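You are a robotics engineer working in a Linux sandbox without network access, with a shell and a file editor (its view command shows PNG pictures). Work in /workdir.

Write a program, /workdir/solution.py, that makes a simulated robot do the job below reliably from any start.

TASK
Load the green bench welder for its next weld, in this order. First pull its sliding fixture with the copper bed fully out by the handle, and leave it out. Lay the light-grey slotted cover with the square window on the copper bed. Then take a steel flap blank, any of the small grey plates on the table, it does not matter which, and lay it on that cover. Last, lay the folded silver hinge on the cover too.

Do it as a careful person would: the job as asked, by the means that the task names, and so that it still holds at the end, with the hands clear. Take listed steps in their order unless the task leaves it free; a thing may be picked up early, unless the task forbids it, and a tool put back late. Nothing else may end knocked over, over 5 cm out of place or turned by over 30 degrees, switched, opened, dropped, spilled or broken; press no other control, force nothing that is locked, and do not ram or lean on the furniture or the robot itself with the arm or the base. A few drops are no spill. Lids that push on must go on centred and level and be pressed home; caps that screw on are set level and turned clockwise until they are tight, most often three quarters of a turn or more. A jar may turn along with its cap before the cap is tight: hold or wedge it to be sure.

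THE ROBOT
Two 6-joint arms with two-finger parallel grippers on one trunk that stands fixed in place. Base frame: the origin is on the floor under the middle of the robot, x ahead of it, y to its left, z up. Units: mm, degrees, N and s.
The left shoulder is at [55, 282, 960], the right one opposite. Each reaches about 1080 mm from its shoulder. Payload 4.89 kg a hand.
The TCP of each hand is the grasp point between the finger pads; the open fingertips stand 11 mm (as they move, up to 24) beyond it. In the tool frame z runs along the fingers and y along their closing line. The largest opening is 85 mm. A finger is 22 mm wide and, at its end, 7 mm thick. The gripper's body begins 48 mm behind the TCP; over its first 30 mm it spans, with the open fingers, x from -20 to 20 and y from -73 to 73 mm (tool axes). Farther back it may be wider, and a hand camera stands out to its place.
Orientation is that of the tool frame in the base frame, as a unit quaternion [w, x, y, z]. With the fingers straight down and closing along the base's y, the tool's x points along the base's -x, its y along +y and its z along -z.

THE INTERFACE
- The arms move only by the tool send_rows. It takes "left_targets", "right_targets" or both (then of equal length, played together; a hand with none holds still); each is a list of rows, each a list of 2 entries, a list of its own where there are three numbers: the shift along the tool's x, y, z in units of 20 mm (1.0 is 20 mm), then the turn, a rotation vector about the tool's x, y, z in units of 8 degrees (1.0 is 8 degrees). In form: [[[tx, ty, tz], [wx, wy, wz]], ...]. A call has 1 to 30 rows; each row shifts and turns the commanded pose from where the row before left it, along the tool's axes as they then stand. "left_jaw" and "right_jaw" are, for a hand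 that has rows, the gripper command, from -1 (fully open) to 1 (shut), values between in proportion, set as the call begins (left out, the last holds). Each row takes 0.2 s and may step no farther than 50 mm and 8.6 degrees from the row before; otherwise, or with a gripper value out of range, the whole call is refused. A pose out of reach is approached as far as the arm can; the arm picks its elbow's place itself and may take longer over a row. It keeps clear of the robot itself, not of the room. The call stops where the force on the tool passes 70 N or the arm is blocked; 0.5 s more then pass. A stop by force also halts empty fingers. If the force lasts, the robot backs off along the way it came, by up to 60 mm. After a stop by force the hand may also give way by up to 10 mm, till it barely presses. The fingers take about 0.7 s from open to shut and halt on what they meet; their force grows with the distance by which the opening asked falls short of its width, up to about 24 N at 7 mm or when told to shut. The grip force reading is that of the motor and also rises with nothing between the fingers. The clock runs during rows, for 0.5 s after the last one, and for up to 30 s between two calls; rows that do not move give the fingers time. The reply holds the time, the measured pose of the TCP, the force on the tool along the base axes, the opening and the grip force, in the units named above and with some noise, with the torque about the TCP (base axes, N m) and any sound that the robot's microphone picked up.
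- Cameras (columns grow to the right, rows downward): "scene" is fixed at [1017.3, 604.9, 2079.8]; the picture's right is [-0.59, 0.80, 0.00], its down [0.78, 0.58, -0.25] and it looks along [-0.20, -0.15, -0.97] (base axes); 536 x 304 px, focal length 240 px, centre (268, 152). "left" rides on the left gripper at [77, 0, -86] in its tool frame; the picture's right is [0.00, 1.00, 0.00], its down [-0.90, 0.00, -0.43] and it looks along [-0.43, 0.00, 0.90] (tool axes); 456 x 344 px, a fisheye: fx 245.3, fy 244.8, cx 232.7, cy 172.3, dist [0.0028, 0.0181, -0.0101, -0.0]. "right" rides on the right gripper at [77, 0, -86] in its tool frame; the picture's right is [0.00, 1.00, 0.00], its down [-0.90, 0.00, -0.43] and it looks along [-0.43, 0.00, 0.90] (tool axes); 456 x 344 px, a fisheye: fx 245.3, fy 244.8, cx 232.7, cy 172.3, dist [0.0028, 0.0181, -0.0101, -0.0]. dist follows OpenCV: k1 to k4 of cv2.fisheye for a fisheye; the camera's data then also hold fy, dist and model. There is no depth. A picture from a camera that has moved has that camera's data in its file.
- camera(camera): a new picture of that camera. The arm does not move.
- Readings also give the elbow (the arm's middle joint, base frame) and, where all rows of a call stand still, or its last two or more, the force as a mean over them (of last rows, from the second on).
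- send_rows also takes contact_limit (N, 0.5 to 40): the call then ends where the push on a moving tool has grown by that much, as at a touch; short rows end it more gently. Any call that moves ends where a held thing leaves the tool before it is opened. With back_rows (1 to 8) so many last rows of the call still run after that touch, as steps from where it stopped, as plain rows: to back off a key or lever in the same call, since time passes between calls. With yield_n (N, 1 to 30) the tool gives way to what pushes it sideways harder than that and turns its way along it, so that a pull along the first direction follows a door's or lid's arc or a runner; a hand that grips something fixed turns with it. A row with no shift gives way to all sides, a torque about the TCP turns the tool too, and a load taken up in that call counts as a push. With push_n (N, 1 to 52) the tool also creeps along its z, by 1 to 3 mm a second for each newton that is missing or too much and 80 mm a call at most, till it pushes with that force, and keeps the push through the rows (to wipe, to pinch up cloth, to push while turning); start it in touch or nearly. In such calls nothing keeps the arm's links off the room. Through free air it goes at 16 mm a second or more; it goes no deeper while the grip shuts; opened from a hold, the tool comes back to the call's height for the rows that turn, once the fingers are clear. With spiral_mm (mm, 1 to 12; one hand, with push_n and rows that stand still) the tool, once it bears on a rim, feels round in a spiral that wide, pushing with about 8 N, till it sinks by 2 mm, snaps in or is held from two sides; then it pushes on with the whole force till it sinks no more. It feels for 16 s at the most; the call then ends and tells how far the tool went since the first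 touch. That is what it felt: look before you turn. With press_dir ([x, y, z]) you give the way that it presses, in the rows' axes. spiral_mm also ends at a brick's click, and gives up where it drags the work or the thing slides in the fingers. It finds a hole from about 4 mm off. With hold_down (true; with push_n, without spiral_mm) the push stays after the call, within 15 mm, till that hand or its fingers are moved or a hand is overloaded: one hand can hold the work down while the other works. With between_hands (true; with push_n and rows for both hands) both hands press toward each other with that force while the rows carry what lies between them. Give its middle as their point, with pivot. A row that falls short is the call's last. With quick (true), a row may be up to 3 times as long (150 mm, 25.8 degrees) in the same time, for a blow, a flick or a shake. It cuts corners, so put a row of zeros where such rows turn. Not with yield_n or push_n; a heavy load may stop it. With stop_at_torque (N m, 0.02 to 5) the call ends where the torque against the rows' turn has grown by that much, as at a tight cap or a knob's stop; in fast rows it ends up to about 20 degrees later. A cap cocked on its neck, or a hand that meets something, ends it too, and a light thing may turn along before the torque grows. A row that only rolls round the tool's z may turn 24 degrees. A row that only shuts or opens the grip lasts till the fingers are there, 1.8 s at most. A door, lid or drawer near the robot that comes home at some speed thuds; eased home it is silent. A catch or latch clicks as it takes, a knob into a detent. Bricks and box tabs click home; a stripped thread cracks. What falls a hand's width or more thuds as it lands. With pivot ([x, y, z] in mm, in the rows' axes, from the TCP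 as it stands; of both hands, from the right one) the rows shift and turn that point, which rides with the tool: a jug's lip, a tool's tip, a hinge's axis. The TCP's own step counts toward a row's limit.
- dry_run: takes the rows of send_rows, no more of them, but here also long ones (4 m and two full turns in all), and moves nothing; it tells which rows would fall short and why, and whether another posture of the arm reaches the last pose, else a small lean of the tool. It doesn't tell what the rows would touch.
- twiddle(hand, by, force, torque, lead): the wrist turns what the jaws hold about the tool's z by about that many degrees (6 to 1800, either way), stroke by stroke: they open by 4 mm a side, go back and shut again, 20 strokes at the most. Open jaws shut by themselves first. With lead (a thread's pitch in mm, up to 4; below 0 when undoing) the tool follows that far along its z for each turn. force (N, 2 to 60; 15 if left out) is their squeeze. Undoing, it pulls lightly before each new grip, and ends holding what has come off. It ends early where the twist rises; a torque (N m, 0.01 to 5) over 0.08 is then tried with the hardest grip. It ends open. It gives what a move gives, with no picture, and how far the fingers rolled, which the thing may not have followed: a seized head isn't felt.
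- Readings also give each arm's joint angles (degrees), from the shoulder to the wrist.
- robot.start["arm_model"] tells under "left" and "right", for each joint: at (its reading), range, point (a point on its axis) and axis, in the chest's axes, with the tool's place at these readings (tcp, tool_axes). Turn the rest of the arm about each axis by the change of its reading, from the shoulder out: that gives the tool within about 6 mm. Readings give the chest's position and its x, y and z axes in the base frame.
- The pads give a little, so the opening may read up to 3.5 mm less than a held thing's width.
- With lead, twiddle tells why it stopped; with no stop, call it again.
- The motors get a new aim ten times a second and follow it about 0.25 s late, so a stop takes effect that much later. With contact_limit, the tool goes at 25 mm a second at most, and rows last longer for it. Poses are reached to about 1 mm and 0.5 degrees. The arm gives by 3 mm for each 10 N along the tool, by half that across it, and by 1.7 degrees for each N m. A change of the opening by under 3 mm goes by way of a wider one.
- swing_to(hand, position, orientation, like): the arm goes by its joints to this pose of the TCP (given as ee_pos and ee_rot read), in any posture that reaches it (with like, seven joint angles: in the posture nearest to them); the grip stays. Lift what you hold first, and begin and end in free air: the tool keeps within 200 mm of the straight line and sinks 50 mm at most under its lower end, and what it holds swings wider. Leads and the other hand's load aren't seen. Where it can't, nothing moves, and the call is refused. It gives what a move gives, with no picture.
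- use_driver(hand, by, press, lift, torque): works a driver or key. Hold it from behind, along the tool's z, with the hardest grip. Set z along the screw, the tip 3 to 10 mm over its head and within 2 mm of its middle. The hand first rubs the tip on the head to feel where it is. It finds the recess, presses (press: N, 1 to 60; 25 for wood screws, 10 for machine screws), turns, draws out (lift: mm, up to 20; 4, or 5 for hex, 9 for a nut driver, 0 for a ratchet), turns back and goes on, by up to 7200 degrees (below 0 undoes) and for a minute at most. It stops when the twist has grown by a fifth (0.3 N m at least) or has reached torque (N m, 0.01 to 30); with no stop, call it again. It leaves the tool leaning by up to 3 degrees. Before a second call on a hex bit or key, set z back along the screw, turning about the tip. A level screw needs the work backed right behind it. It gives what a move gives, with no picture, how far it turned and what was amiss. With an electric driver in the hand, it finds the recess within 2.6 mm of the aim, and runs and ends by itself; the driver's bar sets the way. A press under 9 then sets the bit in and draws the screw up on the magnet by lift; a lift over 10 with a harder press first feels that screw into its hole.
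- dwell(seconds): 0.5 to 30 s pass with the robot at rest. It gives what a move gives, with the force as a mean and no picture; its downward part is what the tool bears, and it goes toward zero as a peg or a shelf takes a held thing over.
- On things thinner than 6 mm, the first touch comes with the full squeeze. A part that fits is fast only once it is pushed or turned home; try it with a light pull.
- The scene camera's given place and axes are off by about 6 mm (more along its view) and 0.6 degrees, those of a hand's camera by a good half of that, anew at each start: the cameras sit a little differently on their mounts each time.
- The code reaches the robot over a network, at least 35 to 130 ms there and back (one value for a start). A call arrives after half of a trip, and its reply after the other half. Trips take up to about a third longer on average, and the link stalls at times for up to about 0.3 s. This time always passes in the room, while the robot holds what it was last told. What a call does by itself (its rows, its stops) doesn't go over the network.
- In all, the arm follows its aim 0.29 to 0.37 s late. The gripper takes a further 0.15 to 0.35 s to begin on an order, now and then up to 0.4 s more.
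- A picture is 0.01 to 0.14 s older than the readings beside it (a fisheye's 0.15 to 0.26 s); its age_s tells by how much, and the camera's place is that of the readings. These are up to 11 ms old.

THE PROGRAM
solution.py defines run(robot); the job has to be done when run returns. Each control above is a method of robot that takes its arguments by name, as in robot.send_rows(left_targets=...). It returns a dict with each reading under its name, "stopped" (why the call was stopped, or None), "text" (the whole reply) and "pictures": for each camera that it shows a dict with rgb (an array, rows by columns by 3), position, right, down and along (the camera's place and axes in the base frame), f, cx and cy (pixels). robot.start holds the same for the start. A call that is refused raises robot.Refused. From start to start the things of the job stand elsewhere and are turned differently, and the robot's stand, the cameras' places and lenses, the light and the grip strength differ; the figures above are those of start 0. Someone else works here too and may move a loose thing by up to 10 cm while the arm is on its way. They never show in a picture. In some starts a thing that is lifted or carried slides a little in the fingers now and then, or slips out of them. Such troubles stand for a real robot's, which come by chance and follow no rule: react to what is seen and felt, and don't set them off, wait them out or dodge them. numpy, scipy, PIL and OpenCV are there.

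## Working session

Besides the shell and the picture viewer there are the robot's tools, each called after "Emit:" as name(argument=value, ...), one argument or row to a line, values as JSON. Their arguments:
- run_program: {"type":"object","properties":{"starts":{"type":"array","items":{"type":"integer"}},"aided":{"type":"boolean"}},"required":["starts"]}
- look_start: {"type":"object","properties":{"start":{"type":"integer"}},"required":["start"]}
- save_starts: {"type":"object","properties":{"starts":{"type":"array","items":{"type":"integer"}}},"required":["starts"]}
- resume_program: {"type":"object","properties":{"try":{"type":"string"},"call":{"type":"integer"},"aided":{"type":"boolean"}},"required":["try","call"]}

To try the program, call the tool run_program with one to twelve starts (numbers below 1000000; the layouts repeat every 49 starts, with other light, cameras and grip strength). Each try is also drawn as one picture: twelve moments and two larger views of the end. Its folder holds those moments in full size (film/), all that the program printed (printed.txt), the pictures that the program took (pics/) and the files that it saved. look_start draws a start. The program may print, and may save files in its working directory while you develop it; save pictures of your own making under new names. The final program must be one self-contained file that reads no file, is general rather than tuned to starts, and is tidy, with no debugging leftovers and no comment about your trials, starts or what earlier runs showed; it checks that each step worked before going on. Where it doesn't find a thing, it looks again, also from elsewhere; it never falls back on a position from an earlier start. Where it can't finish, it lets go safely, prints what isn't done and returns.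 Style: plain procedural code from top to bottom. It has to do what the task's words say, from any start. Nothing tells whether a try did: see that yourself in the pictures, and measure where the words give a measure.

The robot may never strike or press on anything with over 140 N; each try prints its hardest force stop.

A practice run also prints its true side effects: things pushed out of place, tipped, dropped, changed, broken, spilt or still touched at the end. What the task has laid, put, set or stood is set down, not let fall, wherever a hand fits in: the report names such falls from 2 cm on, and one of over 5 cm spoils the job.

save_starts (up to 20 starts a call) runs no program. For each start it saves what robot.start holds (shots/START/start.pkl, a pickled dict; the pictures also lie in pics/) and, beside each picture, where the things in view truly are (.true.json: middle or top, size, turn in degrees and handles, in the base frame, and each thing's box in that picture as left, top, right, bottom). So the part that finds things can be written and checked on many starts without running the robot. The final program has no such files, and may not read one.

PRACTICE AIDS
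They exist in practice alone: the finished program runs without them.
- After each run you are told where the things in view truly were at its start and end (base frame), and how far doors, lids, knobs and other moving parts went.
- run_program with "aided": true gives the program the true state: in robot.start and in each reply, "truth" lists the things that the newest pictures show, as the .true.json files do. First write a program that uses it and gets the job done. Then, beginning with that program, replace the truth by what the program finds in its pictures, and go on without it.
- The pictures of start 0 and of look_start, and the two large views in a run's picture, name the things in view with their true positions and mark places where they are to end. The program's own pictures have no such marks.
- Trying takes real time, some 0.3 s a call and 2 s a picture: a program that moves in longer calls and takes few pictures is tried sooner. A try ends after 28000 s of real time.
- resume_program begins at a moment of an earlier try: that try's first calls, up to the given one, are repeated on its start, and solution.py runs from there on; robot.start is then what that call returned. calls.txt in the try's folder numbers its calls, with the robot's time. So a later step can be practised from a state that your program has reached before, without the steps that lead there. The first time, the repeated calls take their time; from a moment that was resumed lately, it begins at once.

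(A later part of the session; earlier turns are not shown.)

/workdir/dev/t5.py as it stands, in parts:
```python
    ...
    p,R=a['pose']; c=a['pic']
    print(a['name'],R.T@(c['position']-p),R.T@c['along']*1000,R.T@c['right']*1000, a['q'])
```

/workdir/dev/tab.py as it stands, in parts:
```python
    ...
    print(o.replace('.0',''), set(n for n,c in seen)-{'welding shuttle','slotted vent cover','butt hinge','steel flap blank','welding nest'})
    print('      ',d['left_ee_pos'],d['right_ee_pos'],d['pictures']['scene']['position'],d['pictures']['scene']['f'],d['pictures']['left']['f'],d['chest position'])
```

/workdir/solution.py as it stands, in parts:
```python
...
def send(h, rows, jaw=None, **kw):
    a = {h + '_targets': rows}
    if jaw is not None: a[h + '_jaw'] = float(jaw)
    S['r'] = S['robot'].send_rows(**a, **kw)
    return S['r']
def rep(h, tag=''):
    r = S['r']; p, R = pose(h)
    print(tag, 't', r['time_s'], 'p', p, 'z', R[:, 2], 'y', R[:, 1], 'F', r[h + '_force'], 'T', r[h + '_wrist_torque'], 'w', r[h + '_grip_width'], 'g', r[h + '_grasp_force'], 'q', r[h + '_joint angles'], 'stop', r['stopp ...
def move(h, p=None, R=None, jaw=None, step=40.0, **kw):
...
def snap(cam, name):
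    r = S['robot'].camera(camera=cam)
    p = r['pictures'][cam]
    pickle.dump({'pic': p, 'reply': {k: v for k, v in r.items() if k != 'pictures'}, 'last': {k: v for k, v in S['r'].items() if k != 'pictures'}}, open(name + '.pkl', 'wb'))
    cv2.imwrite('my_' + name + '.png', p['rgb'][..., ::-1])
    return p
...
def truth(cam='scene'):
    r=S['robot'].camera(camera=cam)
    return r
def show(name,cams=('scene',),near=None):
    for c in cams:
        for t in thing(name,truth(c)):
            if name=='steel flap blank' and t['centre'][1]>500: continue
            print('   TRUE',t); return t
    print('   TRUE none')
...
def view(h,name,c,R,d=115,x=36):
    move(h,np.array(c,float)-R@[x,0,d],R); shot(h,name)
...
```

View /workdir/dev/a.png

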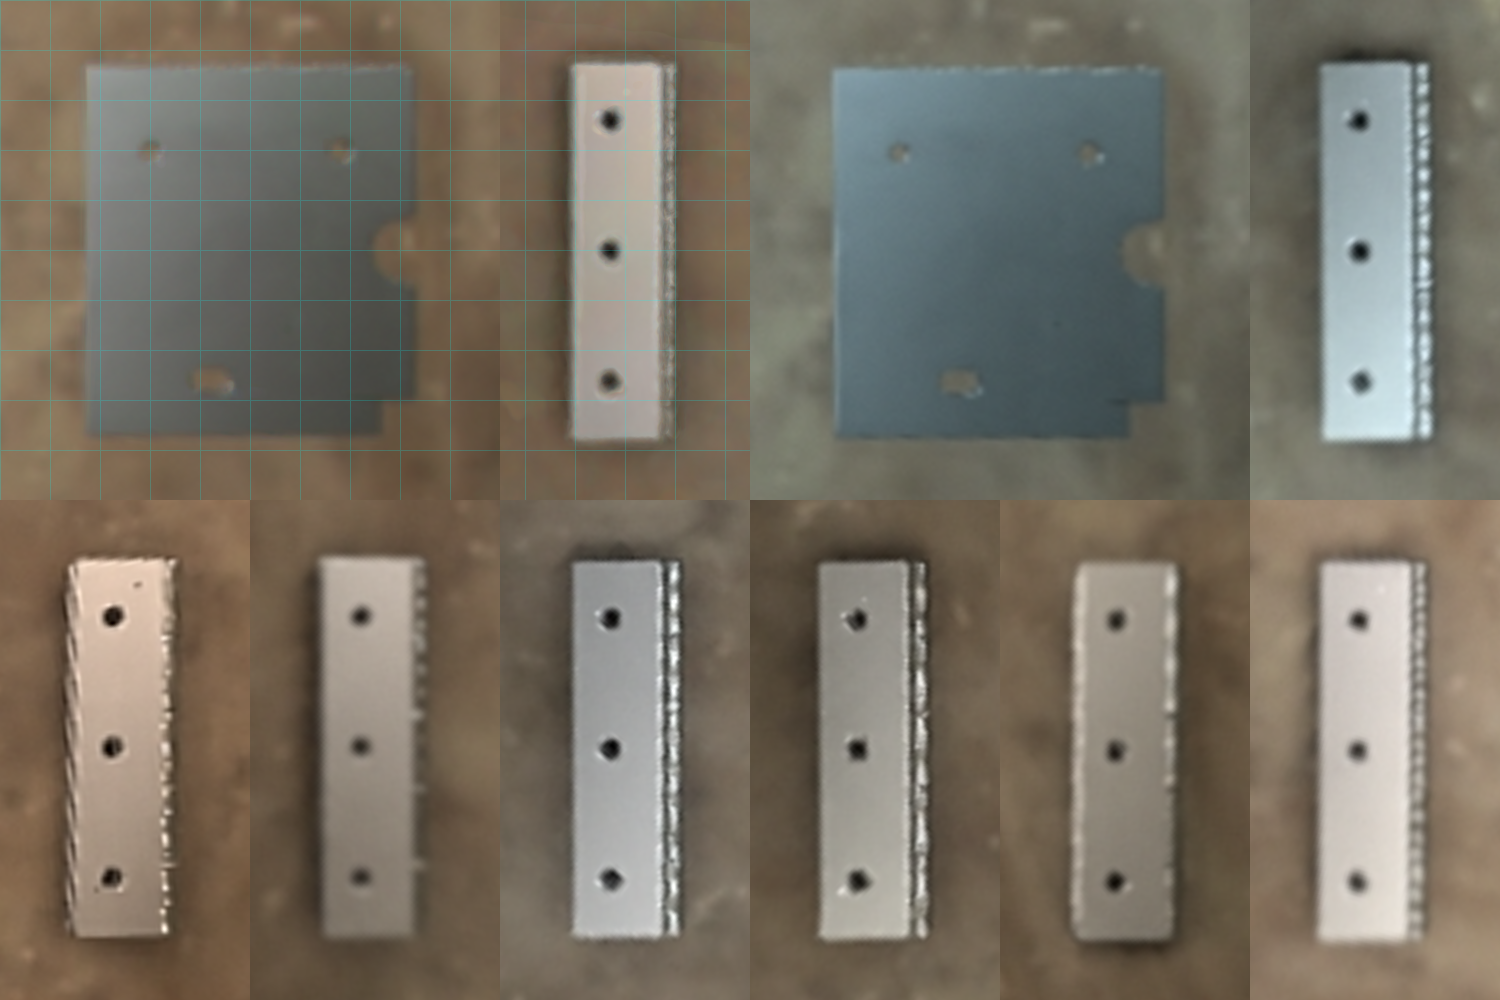

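View /workdir/dev/b.png

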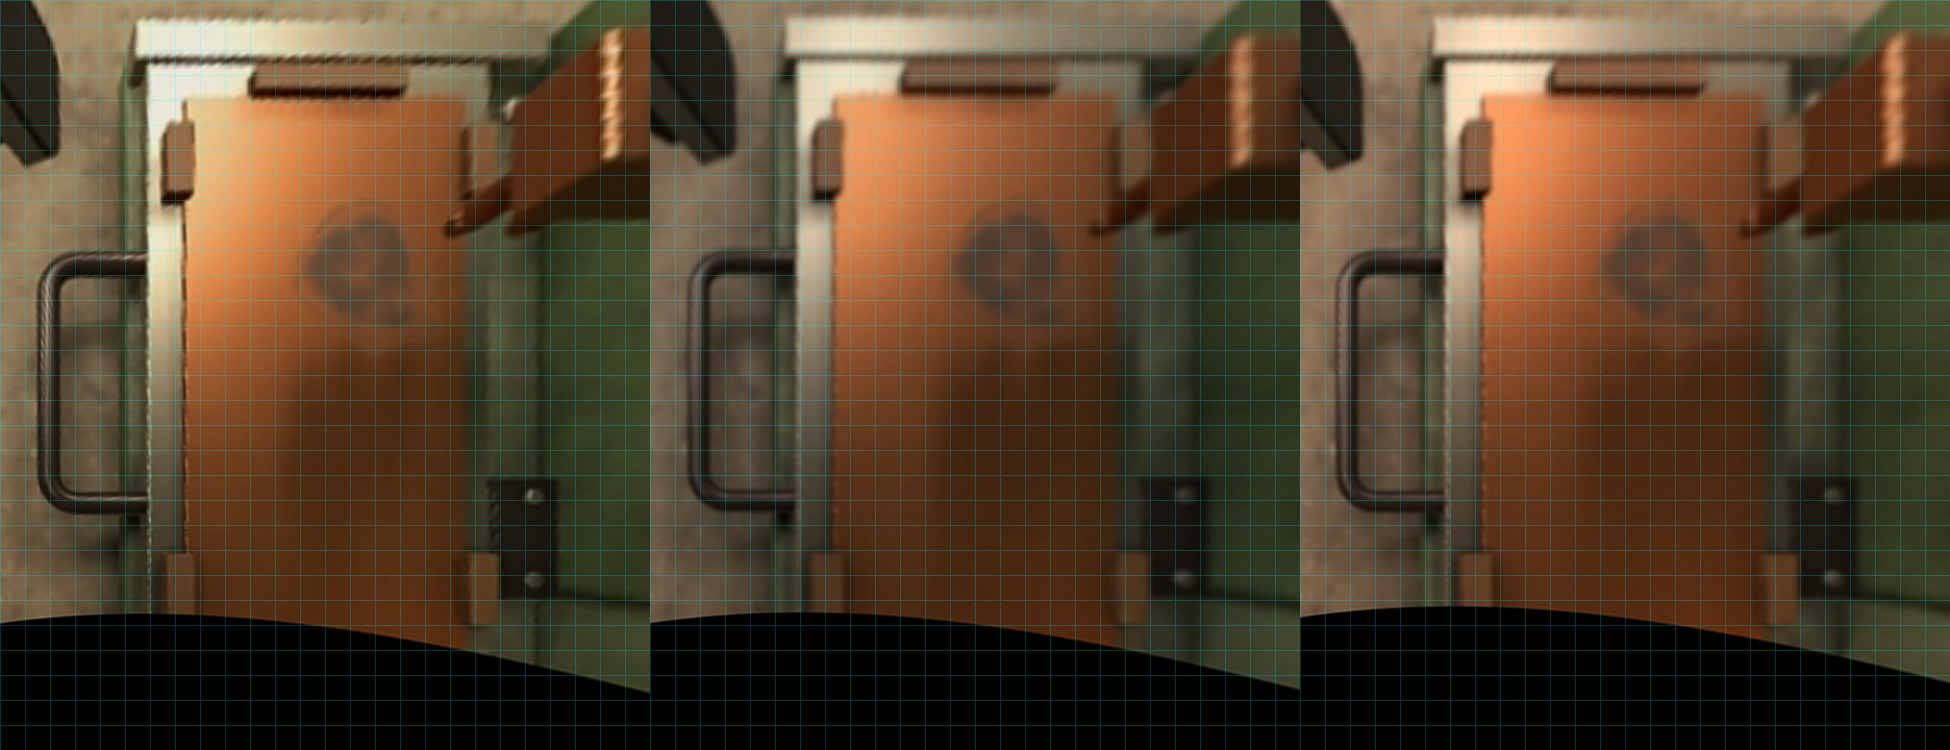

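```bash
mkdir -p /workdir/dev && cd /workdir && cat > dev/main.py <<'E'
"""Load the bench welder: pull its fixture out, lay the cover on the copper bed, then a flap blank and the hinge on the cover.

Lengths are in mm and angles in degrees. A pose is a 4 x 4 matrix in the base frame. A part's origin is the middle of its
underside; the fixture's origin is the middle of the copper bed, with x pointing into the welder.
"""
import cv2
import numpy as np
from numpy.linalg import inv, norm
from scipy.optimize import least_squares
from scipy.spatial.transform import Rotation

DOWN = np.diag([-1.0, 1.0, -1.0])
STILL = [[0, 0, 0], [0, 0, 0]]
SIDE = {'left': 1, 'right': -1}
SIZE = {'cover': (105, 220, 8), 'flap': (66, 74, 1), 'hinge': (22, 75, 5)}
OPENING = {'cover': 36, 'flap': 80, 'hinge': 83}    # fingers round the part
HELD = {'cover': 19, 'flap': 73.5, 'hinge': 75}     # width of the part between the fingers
SQUEEZE = {'cover': 0, 'flap': 71.5, 'hinge': 71.5}  # opening asked for; a hard squeeze rides over the thin parts
BED_HEIGHT = 36
HANDLE = (-110, 0, -9)
STROKE = 105

state = {}  # robot, latest readings, table height, camera corrections, what is held
where = {}  # latest known pose of the fixture and of each part


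class Trouble(Exception):
    """A step did not work out."""


# ---------------------------------------------------------------- geometry

def turn(axis, angle):
    return Rotation.from_euler(axis, angle, degrees=True).as_matrix()


def frame(position, rotation=np.eye(3)):
    pose = np.eye(4)
    pose[:3, :3], pose[:3, 3] = rotation, position
    return pose


def twist(values):
    return frame(values[:3], Rotation.from_rotvec(values[3:6], degrees=True).as_matrix())


def apply(pose, points):
    return np.asarray(points, float) @ pose[:3, :3].T + pose[:3, 3]


def raised(pose, height):
    return frame([0, 0, height]) @ pose


def rotvec(pose):
    return Rotation.from_matrix(pose[:3, :3]).as_rotvec(degrees=True)


def yaw_of(pose):
    return np.degrees(np.arctan2(-pose[0, 1], pose[1, 1]))


def wrap(angle):
    return (angle + 180) % 360 - 180


def attitude(yaw, lean=0, roll=0):
    """Fingers down, turned by yaw; lean tips the hand about its closing line, camera side down, and roll across it."""
    return turn('z', yaw) @ turn('x', roll) @ turn('y', -lean) @ DOWN


def fingertip(opening):
    """How far the fingertips stand beyond the TCP."""
    return np.sqrt(57 ** 2 - (opening / 2 - 6) ** 2) - 32.8


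def footprint(name, pose):
    """Points all over a part's underside."""
    x, y = np.meshgrid(np.linspace(-0.5, 0.5, 7) * SIZE[name][0], np.linspace(-0.5, 0.5, 13) * SIZE[name][1])
    return apply(pose, np.c_[x.ravel(), y.ravel(), 0 * x.ravel()])


def gap(points, box):
    """Level distance of each point from a box, which is (pose of the middle of its top, half length, half width)."""
    local = apply(inv(box[0]), points)[..., :2]
    return norm(np.maximum(np.abs(local) - box[1:], 0), axis=-1)


def part_boxes(but=None):
    return [(where[name] @ frame([0, 0, z]), x / 2, y / 2) for name, (x, y, z) in SIZE.items()
            if name != but and name in where]


def fixture_boxes(fixture):
    return [(fixture @ frame([60, 0, -1]), 130, 128), (fixture @ frame([-92, 0, -4]), 23, 52)]


def welder_boxes():
    return [(where['welder'] @ frame([120, 0, -5]), 200, 150), (where['welder'] @ frame([150, 0, 400]), 195, 330)]


# ---------------------------------------------------------------- edge models

def edge(start, end, z, sign=0, spacing=3.0):
    """Points (x, y, z, normal x, normal y, sign) along an edge; sign 1 means brighter on the normal's side, 0 unknown."""
    start, end = np.array(start, float), np.array(end, float)
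    count = max(1, round(norm(end - start) / spacing))
    along = (end - start) / norm(end - start)
    return [[*(start + (end - start) * (i + 0.5) / count), z, along[1], -along[0], sign] for i in range(count)]


def rectangle(x0, x1, y0, y1, z, sign=0, corner=0, spacing=3.0):
    """The four edges, normals outward, without the corners."""
    return (edge((x0 + corner, y0), (x1 - corner, y0), z, sign, spacing)
            + edge((x1, y0 + corner), (x1, y1 - corner), z, sign, spacing)
            + edge((x1 - corner, y1), (x0 + corner, y1), z, sign, spacing)
            + edge((x0, y1 - corner), (x0, y0 + corner), z, sign, spacing))


def hole(x, y, z, radius):
    angles = np.radians(np.arange(0, 360, 45))
    return [[x + radius * np.cos(a), y + radius * np.sin(a), z, np.cos(a), np.sin(a), 1] for a in angles]


def edge_models():
    cover = rectangle(-51, 51, -108.5, 108.5, 7, 0, 12, 4) + rectangle(-33.5, 33.5, -76, 0, 8, 1, 4) + hole(-26, -93, 8, 5)
    for x in (np.arange(10) - 4.5) * 7.55:
        for y in (16, 43.5, 71):
            cover += rectangle(x - 1.5, x + 1.5, y, y + 19.5, 8, 1, spacing=7)
    flap = rectangle(-33, 33, -37, 37, 1, 0, 2, 2)
    hinge = rectangle(-10.5, 10.5, -37.5, 37.5, 4, 0, 1, 2.5)
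    for y in (-26, 0, 26):
        hinge += hole(-3, y, 4, 2)
    fixture = edge((-70, -125), (-70, 125), -3)
    for side in (-1, 1):
        fixture += edge((-66, 127 * side), (60, 127 * side), -3)
        fixture += edge((56 * side, -66), (56 * side, 66), 0)
        fixture += edge((-55, 112 * side), (-36, 112 * side), 0) + edge((36, 112 * side), (55, 112 * side), 0)
        fixture += rectangle(-30, 30, 116.5 * side - 5, 116.5 * side + 5, 5, 0, 2)
        for end in (-1, 1):
            fixture += rectangle(59 * side - 5, 59 * side + 5, 86 * end - 14, 86 * end + 14, 5, 0, 2)
    return {'cover': np.array(cover), 'flap': np.array(flap), 'hinge': np.array(hinge), 'fixture': np.array(fixture)}


EDGES = edge_models()


# ---------------------------------------------------------------- arm motion

def reading(hand, name):
    return state['reply'][hand + '_' + name]


def tool(hand):
    w, x, y, z = reading(hand, 'ee_rot')
    return frame(reading(hand, 'ee_pos'), Rotation.from_quat([x, y, z, w]).as_matrix())


def arm(hand, pose):
    """For a tool pose: the reach to spare, the last joint's angle and the heading of the arm."""
    wrist = apply(pose, [0, 0, -242]) - state['chest'] - [60, 420 * SIDE[hand], 0]
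    heading = np.arctan2(wrist[1], wrist[0]) + np.arcsin(134 * SIDE[hand] / max(norm(wrist[:2]), 134))
    across = np.array([-np.sin(heading), np.cos(heading), 0])
    link = np.cross(pose[:3, 2], across)
    forearm_end = wrist - 100 * link / norm(link)
    spare = 817 - norm(forearm_end - across * (forearm_end @ across))
    return spare, np.degrees(np.arctan2(across @ pose[:3, 0], across @ pose[:3, 1])), np.degrees(heading)


def in_reach(hand, pose, margin=8):
    spare, roll, _ = arm(hand, pose)
    return spare > margin and abs(roll) < 160


def coordinates(hand, pose):
    """Position, yaw and lean of a tool pose, with the yaw counted the way the wrist has to turn."""
    _, roll, heading = arm(hand, pose)
    upright = pose[:3, :3] @ DOWN
    _, _, z, w = Rotation.from_matrix(upright).as_quat()
    yaw = heading - roll + wrap(np.degrees(2 * np.arctan2(z, w)) - heading + roll)
    return np.r_[pose[:3, 3], yaw, rotvec(turn('z', -yaw) @ upright)[:2]]


def path(hand, start, end, step=40.0):
    """Poses on the straight way from start to end; a part held level stays level."""
    first, last = coordinates(hand, start), coordinates(hand, end)
    count = int(max(norm(last[:3] - first[:3]) / step, norm(last[3:] - first[3:]) / max(step / 5.2, 2))) + 1
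    return [frame(c[:3], turn('z', c[3]) @ twist([0, 0, 0, c[4], c[5], 0])[:3, :3] @ DOWN)
            for c in np.linspace(first, last, count + 1)[1:]]


def send(hand, rows, opening=None, **limits):
    """Plays the rows; returns why they stopped short, or None."""
    if opening is not None:
        limits[hand + '_jaw'] = 1 - 2 * opening / 85
    for first in range(0, len(rows), 30):
        state['reply'] = state['robot'].send_rows(**{hand + '_targets': rows[first:first + 30]}, **limits)
        if state['reply']['stopped']:
            return state['reply']['stopped']
    return None


def play(hand, poses, opening=None, **limits):
    steps = [inv(a) @ b for a, b in zip([tool(hand)] + poses, poses)]
    return send(hand, [[(s[:3, 3] / 20).tolist(), (rotvec(s) / 8).tolist()] for s in steps] + [STILL], opening, **limits)


def follow(hand, poses, opening=None):
    """Moves through free air, where any stop is a trouble."""
    stopped = play(hand, poses, opening)
    if stopped:
        raise Trouble(stopped)


def settle(hand, target, opening=None):
    """Brings the tool exactly to a pose nearby."""
    for _ in range(4):
        follow(hand, path(hand, tool(hand), target, 15), opening)
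        error = inv(tool(hand)) @ target
        if norm(error[:3, 3]) < 0.4 and norm(rotvec(error)) < 0.25:
            break


def feel(hand, shift, force):
    """Moves slowly until the tool touches something; returns whether it did."""
    start = tool(hand)
    stopped = play(hand, path(hand, start, frame(shift) @ start, 2), contact_limit=force)
    return stopped is not None


def travel(hand, target, opening=85):
    """Takes the empty hand to a pose over everything on the table, with the other hand out of its way."""
    other = 'left' if hand == 'right' else 'right'
    if tool(other)[1, 3] * SIDE[other] < 480:
        park(other)
    start, poses = tool(hand), []
    stops = [start, target]
    if norm(target[:2, 3] - start[:2, 3]) > 15 or norm(rotvec(inv(start) @ target)) > 10:
        stops[1:1] = [raised(pose, max(0, state['table'] + 105 - pose[2, 3])) for pose in stops]
    for first, last in zip(stops, stops[1:]):
        poses += path(hand, first, last)
    follow(hand, poses, opening)


def park(hand):
    start = tool(hand)
    above = raised(start, max(0, state['table'] + 105 - start[2, 3]))
    aside = frame([540, 520 * SIDE[hand], state['table'] + 230], attitude(0))
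    follow(hand, path(hand, start, above) + path(hand, above, aside))


# ---------------------------------------------------------------- pictures

def camera_pose(pic):
    return pic['given'] @ state['correction'][pic['hand']]


def project(pic, points):
    """Pixels of base-frame points in a fisheye picture."""
    x, y, z = np.moveaxis(apply(inv(camera_pose(pic)), points), -1, 0)
    radius = np.hypot(x, y) + 1e-9
    angle = np.arctan2(radius, z)
    scale = angle * np.polyval([*pic['dist'][::-1], 1], angle ** 2) / radius
    return np.stack([x * scale, y * scale], -1) * pic['focal'] + pic['centre']


def rays(pic, pixels):
    """Directions, in the camera's axes, in which the pixels look."""
    plane = (pixels - pic['centre']) / pic['focal']
    radius = norm(plane, axis=-1, keepdims=True) + 1e-9
    angle = radius
    for _ in range(8):
        angle = radius / np.polyval([*pic['dist'][::-1], 1], angle ** 2)
    return np.concatenate([plane / radius * np.sin(angle), np.cos(angle)], -1)


def sample(pic, points):
    """The picture's values at a grid of base-frame points, and which of them are in plain view."""
    pixels = project(pic, points).astype(np.float32)
    return (cv2.remap(pic['image'], pixels, None, cv2.INTER_CUBIC, borderMode=cv2.BORDER_REPLICATE),
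            cv2.remap(pic['clear'], pixels, None, cv2.INTER_NEAREST) > 0)


def picture(hand):
    """A hand camera's picture as log brightness and two colour differences, with the gripper masked out."""
    shot = state['robot'].camera(camera=hand)['pictures'][hand]
    axes = Rotation.from_matrix(np.array([shot['right'], shot['down'], shot['along']]).T).as_matrix()
    opponent = np.array([[1 / 3, 1 / 3, 1 / 3], [1, 0, -1], [-0.5, 1, -0.5]], np.float32)
    pic = {'hand': hand, 'given': frame(shot['position'], axes), 'dist': list(shot['dist']),
           'focal': np.array([shot['f'], shot['fy']]), 'centre': np.array([shot['cx'], shot['cy']]),
           'image': np.log(shot['rgb'].astype(np.float32) + 20) @ opponent.T}
    clear = np.zeros(shot['rgb'].shape[:2], np.uint8)
    clear[3:-3, 6:-6] = 1
    half = reading(hand, 'grip_width') / 2
    tip = fingertip(2 * half)
    for side in (-1, 1):
        pad = [[x, side * y, z] for x in (-12, 12) for y in (half - 0.5, half + 9) for z in (tip + 0.5, tip - 38)]
        links = [[x, side * y, z] for x in (-20, 20) for y, z in ((half, tip - 42), (half + 22, tip - 36), (75, -50), (0, -48),
                                                                   (75, -80), (0, -80))]
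        for solid in (pad, links):
            pixels = project(pic, apply(tool(hand), solid)).astype(np.int32)
            cv2.fillConvexPoly(clear, cv2.convexHull(pixels), 0)
    pic['clear'] = cv2.erode(clear, np.ones((5, 5), np.uint8))
    return pic


def look(hand, point, rotation, distance):
    """A picture with the point well ahead of the fingers, from as near that distance as the arm reaches."""
    pose = frame(point, rotation) @ frame(np.array([-77, 0, 86]) - distance * np.array([-0.3, 0, 0.954]))
    while arm(hand, pose)[0] < 15:
        heading = np.radians(arm(hand, pose)[2])
        pose = frame([-10 * np.cos(heading), -10 * np.sin(heading), 0]) @ pose
    travel(hand, pose)
    return picture(hand)


def plane_grid(pose, half, step):
    x, y = np.meshgrid(np.arange(-half[0], half[0], step), np.arange(-half[1], half[1], step))
    return apply(pose, np.stack([x, y, 0 * x], -1))


# ---------------------------------------------------------------- camera calibration

def grain_matches(pics, centre, reach):
    """Patches of the table's grain seen in two pictures, as rows of (picture, picture, pixel, pixel)."""
    step, half = 0.9, 18
    span = int(reach / step)
    grid = plane_grid(frame([*centre, state['table']]), (130, 150), step)
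    grains, usable, matches = [], [], []
    for pic in pics:
        image, clear = sample(pic, grid)
        grain = cv2.GaussianBlur(image[..., 0], (0, 0), 1.2) - cv2.GaussianBlur(image[..., 0], (0, 0), 6)
        grains.append(np.clip(grain, -0.05, 0.05))
        usable.append(cv2.erode((clear & (np.abs(grain) < 0.2)).astype(np.uint8), np.ones((2 * half + 1,) * 2, np.uint8)))
    border = half + span
    for i in range(len(pics)):
        for j in range(i + 1, len(pics)):
            for v in range(border, grid.shape[0] - border, 24):
                for u in range(border, grid.shape[1] - border, 24):
                    if not (usable[i][v, u] and usable[j][v, u]):
                        continue
                    score = cv2.matchTemplate(grains[j][v - border:v + border + 1, u - border:u + border + 1],
                                              grains[i][v - half:v + half + 1, u - half:u + half + 1], cv2.TM_CCOEFF_NORMED)
                    _, best, _, (a, b) = cv2.minMaxLoc(score)
                    if best > 0.6 and 0 < min(a, b) and max(a, b) < 2 * span:
                        shift = np.array([a + peak(*score[b, a - 1:a + 2]) - span, b + peak(*score[b - 1:b + 2, a]) - span, 0])
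                        matches.append([i, j, *project(pics[i], grid[v, u]), *project(pics[j], grid[v, u] + shift * step)])
    return np.array(matches).reshape(-1, 6)


def peak(before, top, after):
    """Where, between three samples, their parabola peaks."""
    return np.clip(0.5 * (before - after) / np.minimum(before - 2 * top + after, -1e-9), -0.5, 0.5)


def grain_errors(values, cameras, directions):
    """How far apart the two sightings of each patch fall on the table, for a camera correction and a table height."""
    poses = cameras @ twist(values)
    along = np.einsum('...ij,...j->...i', poses[..., :3, :3], directions)
    hits = poses[..., :2, 3] + along[..., :2] * (values[6] - poses[..., 2:3, 3]) / along[..., 2:]
    return (hits[:, 0] - hits[:, 1]).ravel()


def solve_mount(hand, pics, centre):
    """Finds how the camera really sits on the hand, and the table's height; returns whether the views agree."""
    values = np.r_[np.zeros(6), state['table']]
    for reach in (16, 4):
        matches = grain_matches(pics, centre, reach)
        if len(matches) < 100:
            return False
        cameras = np.array([pic['given'] for pic in pics])[matches[:, :2].astype(int)]
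        directions = rays(pics[0], matches[:, 2:].reshape(-1, 2, 2))
        for loss in ('soft_l1', 'cauchy'):
            values = least_squares(grain_errors, values, loss=loss, f_scale=0.4, args=(cameras, directions)).x
        state['correction'][hand], state['table'] = twist(values), values[6]
    return np.median(np.abs(grain_errors(values, cameras, directions))) < 0.5


def calibrate(hand):
    """Looks at one stretch of table from many sides and distances."""
    centre, pics = (750, 230 * SIDE[hand]), []
    for extra in (0, 25):
        for yaw, lean, distance in ((0, 0, 300), (-70, 0, 200), (-70, 25, 170), (0, 28, 220), (0, 0, 170), (90, 28, 170),
                                    (90, 5, 220)):
            pics.append(look(hand, [*centre, state['table']], attitude(-SIDE[hand] * (yaw + extra), lean), distance + extra))
        if solve_mount(hand, pics, centre):
            return
    raise Trouble('the %s camera could not be calibrated' % hand)


# ---------------------------------------------------------------- finding things

def edge_field(pics, grid):
    """Direction (as a doubled angle) and clearness of the edges on a plane, averaged over the pictures."""
    total, count = np.zeros(grid.shape[:2], complex), np.zeros(grid.shape[:2])
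    for pic in pics:
        image, clear = sample(pic, grid)
        down, right = np.gradient(cv2.GaussianBlur(image, (0, 0), 0.8), axis=(0, 1))
        field = ((right + 1j * down) ** 2).sum(-1)
        weight = clear / norm(grid - camera_pose(pic)[:3, 3], axis=-1) ** 4
        total += weight * field / (np.abs(field) + 0.03 ** 2)
        count += weight
    total /= count + 1e-30
    return np.dstack([total.real, total.imag]).astype(np.float32)


def search(name, pics, middle, half, step, yaws, barred=()):
    """The pose in the plane of middle, within half of it and outside the barred boxes, where the thing's edges match best."""
    level = np.median(EDGES[name][:, 2])
    edges = EDGES[name][np.abs(EDGES[name][:, 2] - level) < 4]
    radius = int(norm(edges[:, :2], axis=1).max() / step) + 2
    grid = plane_grid(middle @ frame([0, 0, level]), np.add(half, radius * step), step)
    field = edge_field(pics, grid)
    places = grid[radius:-radius, radius:-radius]
    allowed = np.ones(places.shape[:2], bool)
    for box in barred:
        allowed &= gap(places, box) > 0
    best, pose = -np.inf, None
    for yaw in yaws:
        spin = np.exp(1j * np.radians(yaw))
        points = (edges[:, 0] + 1j * edges[:, 1]) * spin / step
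        normals = ((edges[:, 3] + 1j * edges[:, 4]) * spin) ** 2
        template = np.zeros((2 * radius + 1, 2 * radius + 1, 2), np.float32)
        np.add.at(template, (np.rint(points.imag).astype(int) + radius, np.rint(points.real).astype(int) + radius),
                  np.c_[normals.real, normals.imag] / len(edges))
        score = np.where(allowed, cv2.matchTemplate(field, template, cv2.TM_CCORR), -1)
        row, column = np.unravel_index(score.argmax(), score.shape)
        if score[row, column] > best:
            best = score[row, column]
            pose = frame(places[row, column], middle[:3, :3] @ turn('z', yaw)) @ frame([0, 0, -level])
    return pose, best


def sight_edges(name, pose, pic, span):
    """Looks across each model edge in view for the real one.

    Returns the model points, the normals of the planes through the camera and the edges found (scaled to pixels),
    the points' offsets from these planes, and the edges' strengths.
    """
    edges, eye = EDGES[name], camera_pose(pic)[:3, 3]
    points, normals = apply(pose, edges[:, :3]), edges[:, 3:5] @ pose[:3, :2].T
    offsets = np.linspace(-span, span, 2 * int(span / 0.25) + 1)
    image, clear = sample(pic, points[:, None] + offsets[:, None] * normals[:, None])
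    slope = np.gradient(cv2.GaussianBlur(image, (0, 1), 1.5, sigmaY=0.01), offsets, axis=1)
    strength = np.where(edges[:, 5:] > 0, slope[..., 0], norm(slope, axis=-1))
    top = (strength[:, 1:-1] >= strength[:, :-2]) & (strength[:, 1:-1] > strength[:, 2:])
    index = 1 + (top * strength[:, 1:-1] * (1 - 0.6 * (offsets[1:-1] / span) ** 2)).argmax(1)
    rows = np.arange(len(edges))
    found = offsets[index] + peak(*(strength[rows, index + k] for k in (-1, 0, 1))) * (offsets[1] - offsets[0])
    planes = np.cross(points + found[:, None] * normals - eye, np.cross(pose[:3, 2], normals))
    planes *= pic['focal'][0] / (norm(planes, axis=1) * norm(points - eye, axis=1))[:, None]
    strength = strength[rows, index] * top[rows, index - 1]
    seen = clear.all(1)
    return points[seen], planes[seen], (planes * (points - eye)).sum(1)[seen], strength[seen]


def fit(name, pose, pics, loose):
    """Refines a pose so that the model's edges lie on the pictures'. A thing that is not loose keeps its height and level.

    Returns the pose and the share of the edges in view that bear it out.
    """
    doubt = np.array([10, 10, 3, 3, 3, 10] if loose else [10, 10, 0.001, 0.001, 0.001, 10])
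    guess = pose
    for span in (4, 3, 2.5, 2, 2):
        points, planes, errors, strength = map(np.concatenate, zip(*(sight_edges(name, pose, pic, span) for pic in pics)))
        if len(points) < 0.25 * len(EDGES[name]):
            return guess, 0.0
        planes = planes @ pose[:3, :3]
        jacobian = np.c_[planes, np.radians(np.cross(apply(inv(pose), points), planes))]
        drift = inv(guess) @ pose
        drift, change = np.r_[drift[:3, 3], rotvec(drift)], np.zeros(6)
        trust = np.clip(strength / 0.04, 0, 1)
        for scale in (span, span / 2, span / 3, span / 3):
            weights = trust / (1 + ((errors + jacobian @ change) / scale) ** 2)
            change = -np.linalg.solve(jacobian.T * weights @ jacobian + np.diag(doubt ** -2.0),
                                      jacobian.T * weights @ errors + drift / doubt ** 2)
        pose = pose @ twist(change)
    return pose, np.mean(trust * (np.abs(errors + jacobian @ change) < 1.2))


def measure(name, guess, pics, loose=False, within=14):
    """The pose of a thing that should be near the guess, or None if it is not there."""
    pose, _ = search(name, pics, guess, (within, within), 1.0, np.arange(-8, 9, 1 if name in ('cover', 'fixture') else 2))
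    pose, share = fit(name, pose, pics, loose)
    return pose if share > 0.5 else None


def survey(yaw=0):
    """Pictures of the whole working area, from high up."""
    pics = []
    for hand, lanes in (('left', (450, 200)), ('right', (-20, -290))):
        for y in lanes:
            for x, lean in ((640, 0), (880, 20)):
                pics.append(look(hand, [x, y, state['table']], attitude(yaw, lean), 330))
    return pics


def spot(name, pics, middle, half, height):
    """The likeliest pose of a part lying at that height near the middle, or None."""
    barred = welder_boxes()[1:]
    if height < state['table'] + 1:
        barred += part_boxes(but=name)[:1] * (name != 'cover') + welder_boxes()[:1] + fixture_boxes(where['fixture'])[:1]
    pose, _ = search(name, pics, frame([*middle, height]), half, 2.0 if name == 'cover' else 1.5,
                     np.arange(0, 180 if name == 'flap' else 360, 3 if name == 'cover' else 5), barred)
    pose, share = fit(name, pose, pics, loose=False)
    return pose if share > 0.5 else None


def spot_on_table(name, pics):
    """Searches the table in front of the welder."""
    return spot(name, pics, apply(where['welder'], [-340, 80, 0])[:2], (190, 540), state['table'])


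def seek(name):
    """Finds a part again: first round where it last was, on the table or the fixture, then all over the table."""
    if name in where:
        last = where.pop(name)[:3, 3]
        bed = where['fixture'][2, 3]
        hand = 'left' if last[1] > 120 else 'right'
        for yaw in (0, -50 * SIDE[hand]):
            pics = [look(hand, [*last[:2], state['table']], attitude(yaw, 15), 320)]
            for height in (state['table'], bed + SIZE['cover'][2] * (name != 'cover')):
                pose = spot(name, pics, last[:2], (150, 150), height)
                if pose is not None and (height < bed or gap(pose[:3, 3], fixture_boxes(where['fixture'])[0]) == 0):
                    where[name] = pose
                    return
    for yaw in (0, 40):
        pose = spot_on_table(name, survey(yaw))
        if pose is not None:
            where[name] = pose
            return
    raise Trouble('the %s was not found' % name)


def view_fixture():
    """Pictures of the fixture from the front and from the side."""
    fixture = where['fixture']
    return [look('right', apply(fixture, point), fixture[:3, :3] @ rotation, distance)
            for point, rotation, distance in (([0, 0, 0], attitude(0, 28), 220), ([-20, 0, 0], attitude(75, 25, -15), 220))]


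def measure_fixture(pics, within=14):
    pose = measure('fixture', where['fixture'], pics, True, within)
    if pose is None:
        raise Trouble('the fixture is not where it was expected')
    where['fixture'] = frame(pose[:3, 3], turn('z', yaw_of(pose)))


def find_everything():
    for hand in SIDE:
        calibrate(hand)
    for yaw in (0, 40):
        pics = survey(yaw)
        pose, _ = search('fixture', pics, frame([1050, 0, state['table'] + BED_HEIGHT]), (200, 300), 2.0, np.arange(-20, 21, 2))
        pose, share = fit('fixture', pose, pics, loose=False)
        if share > 0.4:
            break
    else:
        raise Trouble('the welder was not found')
    where['fixture'] = where['welder'] = pose
    for name in SIZE:
        pose = spot_on_table(name, pics)
        if pose is None:
            seek(name)
        else:
            where[name] = pose


# ---------------------------------------------------------------- planning grips

def grip_at(name, x, y, yaw, lean, roll=0):
    """The tool's pose in the part's frame, with the lowest edge of the fingertips at (x, y) on the part's underside."""
    return frame([x, y, 0], attitude(yaw, lean, roll)) @ frame([-11 if lean else 0, 0, -fingertip(HELD[name])])


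def grips(name, final):
    """Ways to hold a part, best first. The final ones serve for laying it on the fixture."""
    if name == 'cover':
        leaning = [grip_at(name, 43, -10, -90, lean) for lean in (25, 30)]
        upright = [grip_at(name, x, -18, yaw, 0) for yaw in (-90, 90) for x in (43, -43)]
        others = [grip_at(name, x, y, yaw, 25) for y, yaw in ((-10, -90), (-24, 90)) for x in (43, -43)]
        return leaning if final else upright + others
    leaning = [grip_at(name, 0, 0, yaw, lean) for lean in (25, 30) for yaw in (0, 180)]
    return leaning if final or name == 'flap' else leaning + [grip_at(name, 0, 0, yaw, 0) for yaw in (0, 180)]


def hand_fits(name, pose):
    """Whether the hand, opened for the part, is clear of everything else at that pose."""
    half = OPENING[name] / 2
    tip = fingertip(OPENING[name])
    points = [[x, side * y, z] for side in (-1, 1) for x in (-11, 0, 11)
              for y, z in ((half, tip), (half + 8, tip), (half + 10, tip - 20), (half + 24, tip - 38), (73, -48))]
    points = apply(pose, points + [[x, y, -80] for x in (55, 95) for y in (-22, 22)])
    return not any(((gap(points, box) < 3) & (points[:, 2] < box[0][2, 3] + 2)).any() for box in obstacles(name, pose))


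def obstacles(name, pose):
    """What stands higher than the surface that the fingertips work on."""
    surface = apply(pose, [0, 0, fingertip(HELD[name])])[2] - 6
    boxes = part_boxes(but=name) + fixture_boxes(where['fixture']) + welder_boxes()
    return [box for box in boxes if surface < state['table'] + 10 or box[0][2, 3] > surface + 12]


def workable(hand, name, pose):
    return in_reach(hand, raised(pose, 15)) and hand_fits(name, pose)


def plan(name, hands, goals, final):
    """The first hand, grip and goal with which the part can be both taken and laid down, or None."""
    ways = [(hand, grip) for grip in grips(name, final) for hand in hands if workable(hand, name, where[name] @ grip)]
    for goal in goals:
        for hand, grip in ways:
            if workable(hand, name, goal @ grip):
                return hand, grip, goal
    return None


def fixture_out():
    return where['welder'] @ frame([-STROKE, 0, 0])


def free_spots(name):
    """Places on the table, nearest first, clear of the fixture's way, where the right hand can take the part for good."""
    boxes = part_boxes(but=name) + fixture_boxes(fixture_out())
    height = state['table'] - where['welder'][2, 3]
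    spots = [where['welder'] @ frame([x, y, height], turn('z', yaw))
             for x in range(-390, -239, 25) for y in range(-300, 321, 40) for yaw in ([180] if name == 'cover' else [0, 180])]
    spots.sort(key=lambda pose: norm(pose[:2, 3] - where[name][:2, 3]))
    return [pose for pose in spots if all(gap(footprint(name, pose), box).min() > 35 for box in boxes)
            and any(in_reach('right', pose @ grip, 50) for grip in grips(name, True)[:2])]


def goals_on_fixture(name):
    """Where a part is to be laid, best first; the later ones ask less reach."""
    if name == 'cover':
        near_edge = frame([-SIZE[name][0] / 2, 0, 0])
        return [where['fixture'] @ near_edge @ frame([0, 0, 0], turn('y', -tilt)) @ inv(near_edge)
                @ frame([0, 0, 0], turn('z', 180)) for tilt in (0, 4, 7, 10, 13)]
    x = -13 if name == 'flap' else 36
    return [where['cover'] @ frame([x, y, SIZE['cover'][2]], turn('z', yaw)) for y in (44, 56, 66) for yaw in (0, 180)]


# ---------------------------------------------------------------- handling parts

def holding(hand, name):
    width = reading(hand, 'grip_width')
    return HELD[name] - 3.5 < width < HELD[name] + 3 and width > SQUEEZE[name] + 0.5


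def see_in_hand(hand, name, grip):
    """The grip as it really is. A sag is left out of it, as the part flattens when it is laid down."""
    expected = tool(hand) @ inv(grip)
    pose = measure(name, expected, [picture(hand)], True, 10) if holding(hand, name) else None
    if pose is None:
        raise Trouble('the %s is not in the fingers' % name)
    slip = inv(expected) @ pose
    pinch = apply(grip, [0, 0, fingertip(HELD[name])]) * [1, 1, 0]
    level = frame(apply(slip, pinch), turn('z', yaw_of(slip))) @ frame(-pinch)
    return inv(level) @ grip


def take(hand, name, grip):
    """Grips the part and lifts it a little. Returns the true grip, or None if the part lay elsewhere than planned for."""
    planned = where[name]
    for height in (70, 20):
        travel(hand, raised(where[name] @ grip, height), 85 if height > 20 else OPENING[name])
        pose = measure(name, where[name], [picture(hand)])
        if pose is None:
            seek(name)
            return None
        where[name] = pose
        if norm(pose[:3, 3] - planned[:3, 3]) > 8:
            return None
    target = where[name] @ grip
    settle(hand, raised(target, 10))
    if not feel(hand, [0, 0, -20], 4) or tool(hand)[2, 3] > target[2, 3] + 2.5:
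        raise Trouble('the fingers did not get down beside the %s' % name)
    if name == 'cover':
        follow(hand, [raised(tool(hand), 2)])
    state['held'] = hand, name
    send(hand, [STILL] * 4, SQUEEZE[name])
    if not holding(hand, name):
        raise Trouble('the fingers missed the %s' % name)
    follow(hand, path(hand, tool(hand), raised(tool(hand), 16), 4))
    return see_in_hand(hand, name, grip)


def carry(hand, name, grip, goal):
    """Carries the part to above its goal: low over the table, rising where it nears the fixture."""
    start, boxes, poses = tool(hand), fixture_boxes(where['fixture']) + welder_boxes()[:1], []
    for pose in [start] + path(hand, start, goal @ grip, 20):
        underside = footprint(name, pose @ inv(grip))
        distance = min(gap(underside, box).min() for box in boxes)
        height = max(state['table'] + 22, where['fixture'][2, 3] + 24 - max(0, distance - 25))
        poses.append(raised(pose, height - underside[:, 2].min()))
    for pose, after in zip([start] + poses[:-1], poses[:]):
        pass
    follow(hand, path(hand, start, poses[0], 10) + poses[1:])


def lay(hand, name, grip, goal):
    """Lines the part up just over its goal, lowers it until it bears and lets go."""
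    for _ in range(4):
        settle(hand, raised(goal @ grip, 10))
        grip = see_in_hand(hand, name, grip)
        error = inv(goal) @ raised(tool(hand), -10) @ inv(grip)
        if norm(error[:2, 3]) < 0.5 and abs(yaw_of(error)) < (0.3 if name == 'cover' else 2):
            break
    if not feel(hand, [0, 0, -18], 3):
        raise Trouble('the %s did not come to rest' % name)
    where[name] = tool(hand) @ inv(grip)
    let_go(hand, name)


def let_go(hand, name):
    send(hand, [STILL] * 3, OPENING[name] + 2)
    state['held'] = None
    follow(hand, path(hand, tool(hand), raised(tool(hand), 30), 10))


def recover():
    """After a trouble: sets down whatever may be held, right where the hand is."""
    if state['held']:
        hand, name = state['held']
        where[name] = frame(tool(hand)[:3, 3])
        if holding(hand, name):
            feel(hand, [0, 0, state['table'] - tool(hand)[2, 3]], 4)
        let_go(hand, name)
        seek(name)


def move_part(name, hand, grip, goal):
    """Takes the part to the goal; returns False if it had to be found anew first."""
    grip = take(hand, name, grip)
    if grip is None:
        return False
    carry(hand, name, grip, goal)
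    lay(hand, name, grip, goal)
    return True


def set_aside(name):
    """Moves the part to a free spot on the table."""
    way = plan(name, ['right', 'left'], free_spots(name), False)
    if way is None:
        raise Trouble('no hand can get at the %s' % name)
    if move_part(name, *way):
        where[name] = frame([*where[name][:2, 3], state['table']], turn('z', yaw_of(where[name])))


# ---------------------------------------------------------------- the steps of the job

def in_the_way(name):
    return any(gap(footprint(name, where[name]), box).min() < 22 for box in fixture_boxes(fixture_out()))


def clear_the_way():
    """Moves parts that the fixture would cover when it comes out."""
    for name in SIZE:
        if in_the_way(name):
            set_aside(name)
    return not any(in_the_way(name) for name in SIZE)


def pull_fixture():
    """Pulls the fixture out by its handle until it stops; returns whether it is seen to be out."""
    measure_fixture(view_fixture(), STROKE)
    if state['stop'] is None:
        where['welder'] = where['fixture']
    grasp = where['fixture'] @ frame(HANDLE, attitude(90, 0, -35)) @ frame([0, 0, -13])
    travel('right', grasp @ frame([0, 0, -45]), 28)
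    settle('right', grasp @ frame([0, 0, -30]))
    if play('right', path('right', tool('right'), grasp, 4), contact_limit=10):
        raise Trouble('the fingers met something at the handle')
    send('right', [STILL] * 3, 0)
    gripped = 5 < reading('right', 'grip_width') < 14
    start = tool('right')
    at_stop = gripped and feel('right', -(STROKE + 15) * where['fixture'][:3, 0], 12)
    where['fixture'] = where['fixture'] @ frame([-norm(tool('right')[:2, 3] - start[:2, 3]), 0, 0])
    send('right', [STILL] * 3, 28)
    follow('right', path('right', tool('right'), tool('right') @ frame([0, 0, -45]), 15))
    measure_fixture(view_fixture())
    state['stop'] = where['fixture']
    return at_stop and fixture_is_out()


def fixture_is_out():
    return apply(inv(where['welder']), where['fixture'][:3, 3])[0] < 2 - STROKE


def lies_right(name, pics):
    """Whether the pictures show the cover down in its nest, or a small part flat on the cover."""
    pose = measure(name, where[name], pics, True)
    if pose is None:
        return False
    where[name] = pose
    if name == 'cover':
        points = apply(inv(where['fixture']), footprint(name, pose))
        return (np.abs(points).max(0) < [56, 114, 2.5]).all()
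    points = apply(inv(where['cover']), footprint(name, pose)) - [0, 0, SIZE['cover'][2]]
    return (np.abs(points).max(0) < [55, 112, 4]).all()


def load(name):
    """One go at laying the part on the fixture; returns whether it is seen to lie there."""
    way = plan(name, ['right'], goals_on_fixture(name), True)
    if way is None:
        set_aside(name)
        return False
    if not move_part(name, *way):
        return False
    if name == 'cover':
        where[name] = goals_on_fixture(name)[0]
    pics = view_fixture()
    return lies_right(name, pics)


def persist(step, *arguments):
    """Repeats a step until it reports success."""
    for _ in range(8):
        try:
            recover()
            if step(*arguments):
                return True
        except Trouble as trouble:
            print('Trying again:', trouble)
    return False


def run(robot):
    state.update(robot=robot, reply=robot.start, chest=np.array(robot.start['chest position']), table=750.0, held=None,
                 stop=None, correction={hand: np.eye(4) for hand in SIDE})
    where.clear()
    find_everything()
    persist(clear_the_way)
    persist(pull_fixture)
    for name in SIZE:
        print(name, persist(load, name))
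    park('right')
E
cat > dev/hook.py <<'E'


# ======== development hooks ========
import pickle, time
np.set_printoptions(precision=2, suppress=True, linewidth=170)
LOG = []; TRUE = {}; TAG = ['']
NM = {'slotted vent cover': 'cover', 'steel flap blank': 'flap', 'butt hinge': 'hinge', 'welding nest': 'fixture'}
def _desc(p):
    return 'None' if p is None else '%s yaw %.2f tilt %s' % (p[:3, 3], yaw_of(p), np.degrees(np.arcsin(p[2, :2])))
class _Robot:
    def __init__(s, r): s.r = r; s.start = r.start; s.Refused = r.Refused; s.n = 0
    def camera(s, **k):
        s.n += 1
        r = s.r.camera(**k); s.last = r; s.truth = {}
        for t in r.get('truth', []):
            c = t.get('centre', t.get('top'))
            if t['name'] in NM and not (t['name'] == 'steel flap blank' and c[1] > 560): s.truth[NM[t['name']]] = t
        return r
    def send_rows(s, **k):
        s.n += 1
        r = s.r.send_rows(**k); h = 'left' if 'left_targets' in k else 'right'
        if r['stopped'] or (len(k[h + '_targets']) > 2 and all(x == STILL for x in k[h + '_targets'])):
            print('   #%d' % s.n, h, 'stop:', r['stopped'], 'p', r[h + '_ee_pos'], 'F', r[h + '_force'], 'w', r[h + '_grip_width'], 'g', r[h + '_grasp_force'])
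        return r
_picture = picture
def picture(hand):
    p = _picture(hand); R = state['robot']
    p['id'] = len(LOG)
    LOG.append(dict(tag=TAG[-1], call=R.n, shot=R.last['pictures'][hand], hand=hand, truth=R.truth, tool=tool(hand), width=reading(hand, 'grip_width'),
                    corr=state['correction'][hand], table=state['table'], where=dict(where)))
    return p
CALLS = []
def _wrap(fn, show):
    f = globals()[fn]
    def g(*a, **k):
        TAG.append(fn + ':' + ','.join(x for x in a if isinstance(x, str))); t = time.process_time()
        try:
            if show is None: print('>', TAG[-1], '#%d t=%.0f' % (state['robot'].n, state['reply']['time_s']))
            r = f(*a, **k)
        finally: tag = TAG.pop()
        if show: show(tag, a, r, time.process_time() - t)
        return r
    globals()[fn] = g
def _true(name, pics):
    t = LOG[pics[-1]['id']]['truth'].get(name)
    return '' if not t else 'TRUE %s %s %s' % (t.get('centre', t.get('top')), t.get('yaw'), t.get('tilt', ''))
def _fit(tag, a, r, dt):
    CALLS.append(dict(tag=TAG[:], name=a[0], guess=a[1], ids=[p['id'] for p in a[2]], pose=r[0], share=r[1]))
    print('  fit', a[0], '#%d' % state['robot'].n, _desc(r[0]), 'share %.2f' % r[1], 'score %.2f' % TRUE.get('score', 0), _true(a[0], a[2]))
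_wrap('fit', _fit)
_wrap('search', lambda tag, a, r, dt: TRUE.update(score=r[1]))
_wrap('solve_mount', lambda tag, a, r, dt: print('  mount', a[0], r, state['correction'][a[0]][:3, 3], rotvec(state['correction'][a[0]]), '%.2f' % state['table'], 'cpu %.1f' % dt))
_wrap('plan', lambda tag, a, r, dt: print('  plan', a[0], a[1], r and (r[0], 'grip', r[1][:3, 3], r[1][:3, 2], 'goal', _desc(r[2]))))
for _f in ('calibrate', 'survey', 'seek', 'take', 'carry', 'lay', 'set_aside', 'pull_fixture', 'view_fixture', 'load'):
    _wrap(_f, None)
_run = run
def run(robot):
    try: _run(_Robot(robot))
    finally:
        pickle.dump(dict(LOG=LOG, CALLS=CALLS, corr=state['correction'], table=state['table']), open('log.pkl', 'wb'))
        print('end', state['robot'].n, 'calls', state['reply']['time_s'], 's')
E
python3 - <<'E'
import re
s=open('/workdir/dev/main.py').read()
s=s.replace("""    for pose, after in zip([start] + poses[:-1], poses[:]):
        pass
""","")
open('/workdir/dev/main.py','w').write(s)
E
cat dev/main.py dev/hook.py > solution.py; python3 -c "import solution"
```

```text
(no output)
```

```bash
cd /workdir && cat > dev/off.py <<'E'
import sys,pickle,time; sys.path.insert(0,'/workdir/dev')
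import main as M
from main import *
np.set_printoptions(precision=2, suppress=True, linewidth=170)
def L(f): return pickle.load(open(f,'rb'))
class Fake:
    def camera(s,camera): return {'pictures':{camera:s.shot}}
def mk(shot,hand,T,w):
    f=Fake(); f.shot=shot; q=Rotation.from_matrix(T[:3,:3]).as_quat()
    state.update(robot=f,reply={hand+'_ee_pos':T[:3,3],hand+'_ee_rot':[q[3],*q[:3]],hand+'_grip_width':w},chest=np.array([0,0,960.]))
    p=picture(hand); p['rgb']=shot['rgb']; return p
def desc(p): return 'None' if p is None else '%s yaw %.2f tilt %s' % (p[:3, 3], yaw_of(p), np.degrees(np.arcsin(p[2, :2])))
def overlay(p,items=(),sc=2,text=''):
    im=p['rgb'][...,::-1].copy(); im[p['clear']==0]=im[p['clear']==0]*0.7+np.array([60,0,0])
    im=cv2.resize(im,None,fx=sc,fy=sc,interpolation=cv2.INTER_CUBIC)
    for n,T in items:
        if T is None: continue
        for u in project(p,apply(T,EDGES[n][:,:3])):
            u=(u+0.5)*sc-0.5
            if 0<=u[0]<im.shape[1]-1 and 0<=u[1]<im.shape[0]-1: im[int(round(u[1])),int(round(u[0]))]=(0,255,0)
            if sc>=2 and 0<=u[0]<im.shape[1]-2 and 0<=u[1]<im.shape[0]-1: im[int(round(u[1])),int(round(u[0]))+1]=(0,255,0)
    cv2.putText(im,text,(5,15),0,0.5,(0,255,255),1)
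    return im
def sheet(ims,cols,out='/workdir/dev/a.png'):
    ims=list(ims)
    while len(ims)%cols: ims.append(ims[0]*0)
    cv2.imwrite(out,np.vstack([np.hstack(ims[i:i+cols]) for i in range(0,len(ims),cols)]))
def load_log(d):
    g=L(d+'/log.pkl'); state['correction']=g['corr']; state['table']=g['table']
    g['pics']=[mk(a['shot'],a['hand'],a['tool'],a['width']) for a in g['LOG']]
    return g
E
cat > dev/t9.py <<'E'
from off import *
cal=L('dev/cal009.pkl'); ims=[]
for s in cal:
    d=L(f'runs/009_start{s}/data.pkl'); state['correction']={'left':np.eye(4),'right':twist(cal[s])}; state['table']=cal[s][6]
    P={a['name']:mk(a['pic'],a['hand'],frame(*a['pose']),a['w']) for a in d['D']}
    T=d['T']; where.clear(); t=time.time()
    pics=[P[k] for k in ('s1','s3')]
    pose, sc = search('fixture', pics, frame([1050, 0, state['table'] + BED_HEIGHT]), (200, 300), 2.0, np.arange(-20, 21, 2))
    pose, share = fit('fixture', pose, pics, loose=False)
    print(s,'fix',desc(pose),'%.2f %.2f'%(sc,share),T['welding shuttle']['handles'],'%.1f'%(time.time()-t))
    where['fixture']=where['welder']=pose
    for n,tn,pics in (('cover','slotted vent cover',[P['s0'],P['s2']]),('flap','steel flap blank',pics),('hinge','butt hinge',pics)):
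        t=time.time(); pose=spot_on_table(n,pics)
        if pose is not None: where[n]=pose
        print('   ',n,desc(pose),T[tn]['centre'],T[tn]['yaw'],'%.1f'%(time.time()-t))
    if s in(3,15): ims+=[overlay(P[k],[(n,p) for n,p in where.items() if n!='welder']) for k in('s2','s3')]
sheet(ims,2)
E
PYTHONPATH=dev python3 dev/t9.py
```

```text
Traceback (most recent call last):
  File "/workdir/dev/t9.py", line 1, in <module>
    from off import *
  File "/workdir/dev/off.py", line 2, in <module>
    import main as M
  File "/workdir/dev/main.py", line 6, in <module>
    import cv2
ModuleNotFoundError: No module named 'cv2'
```

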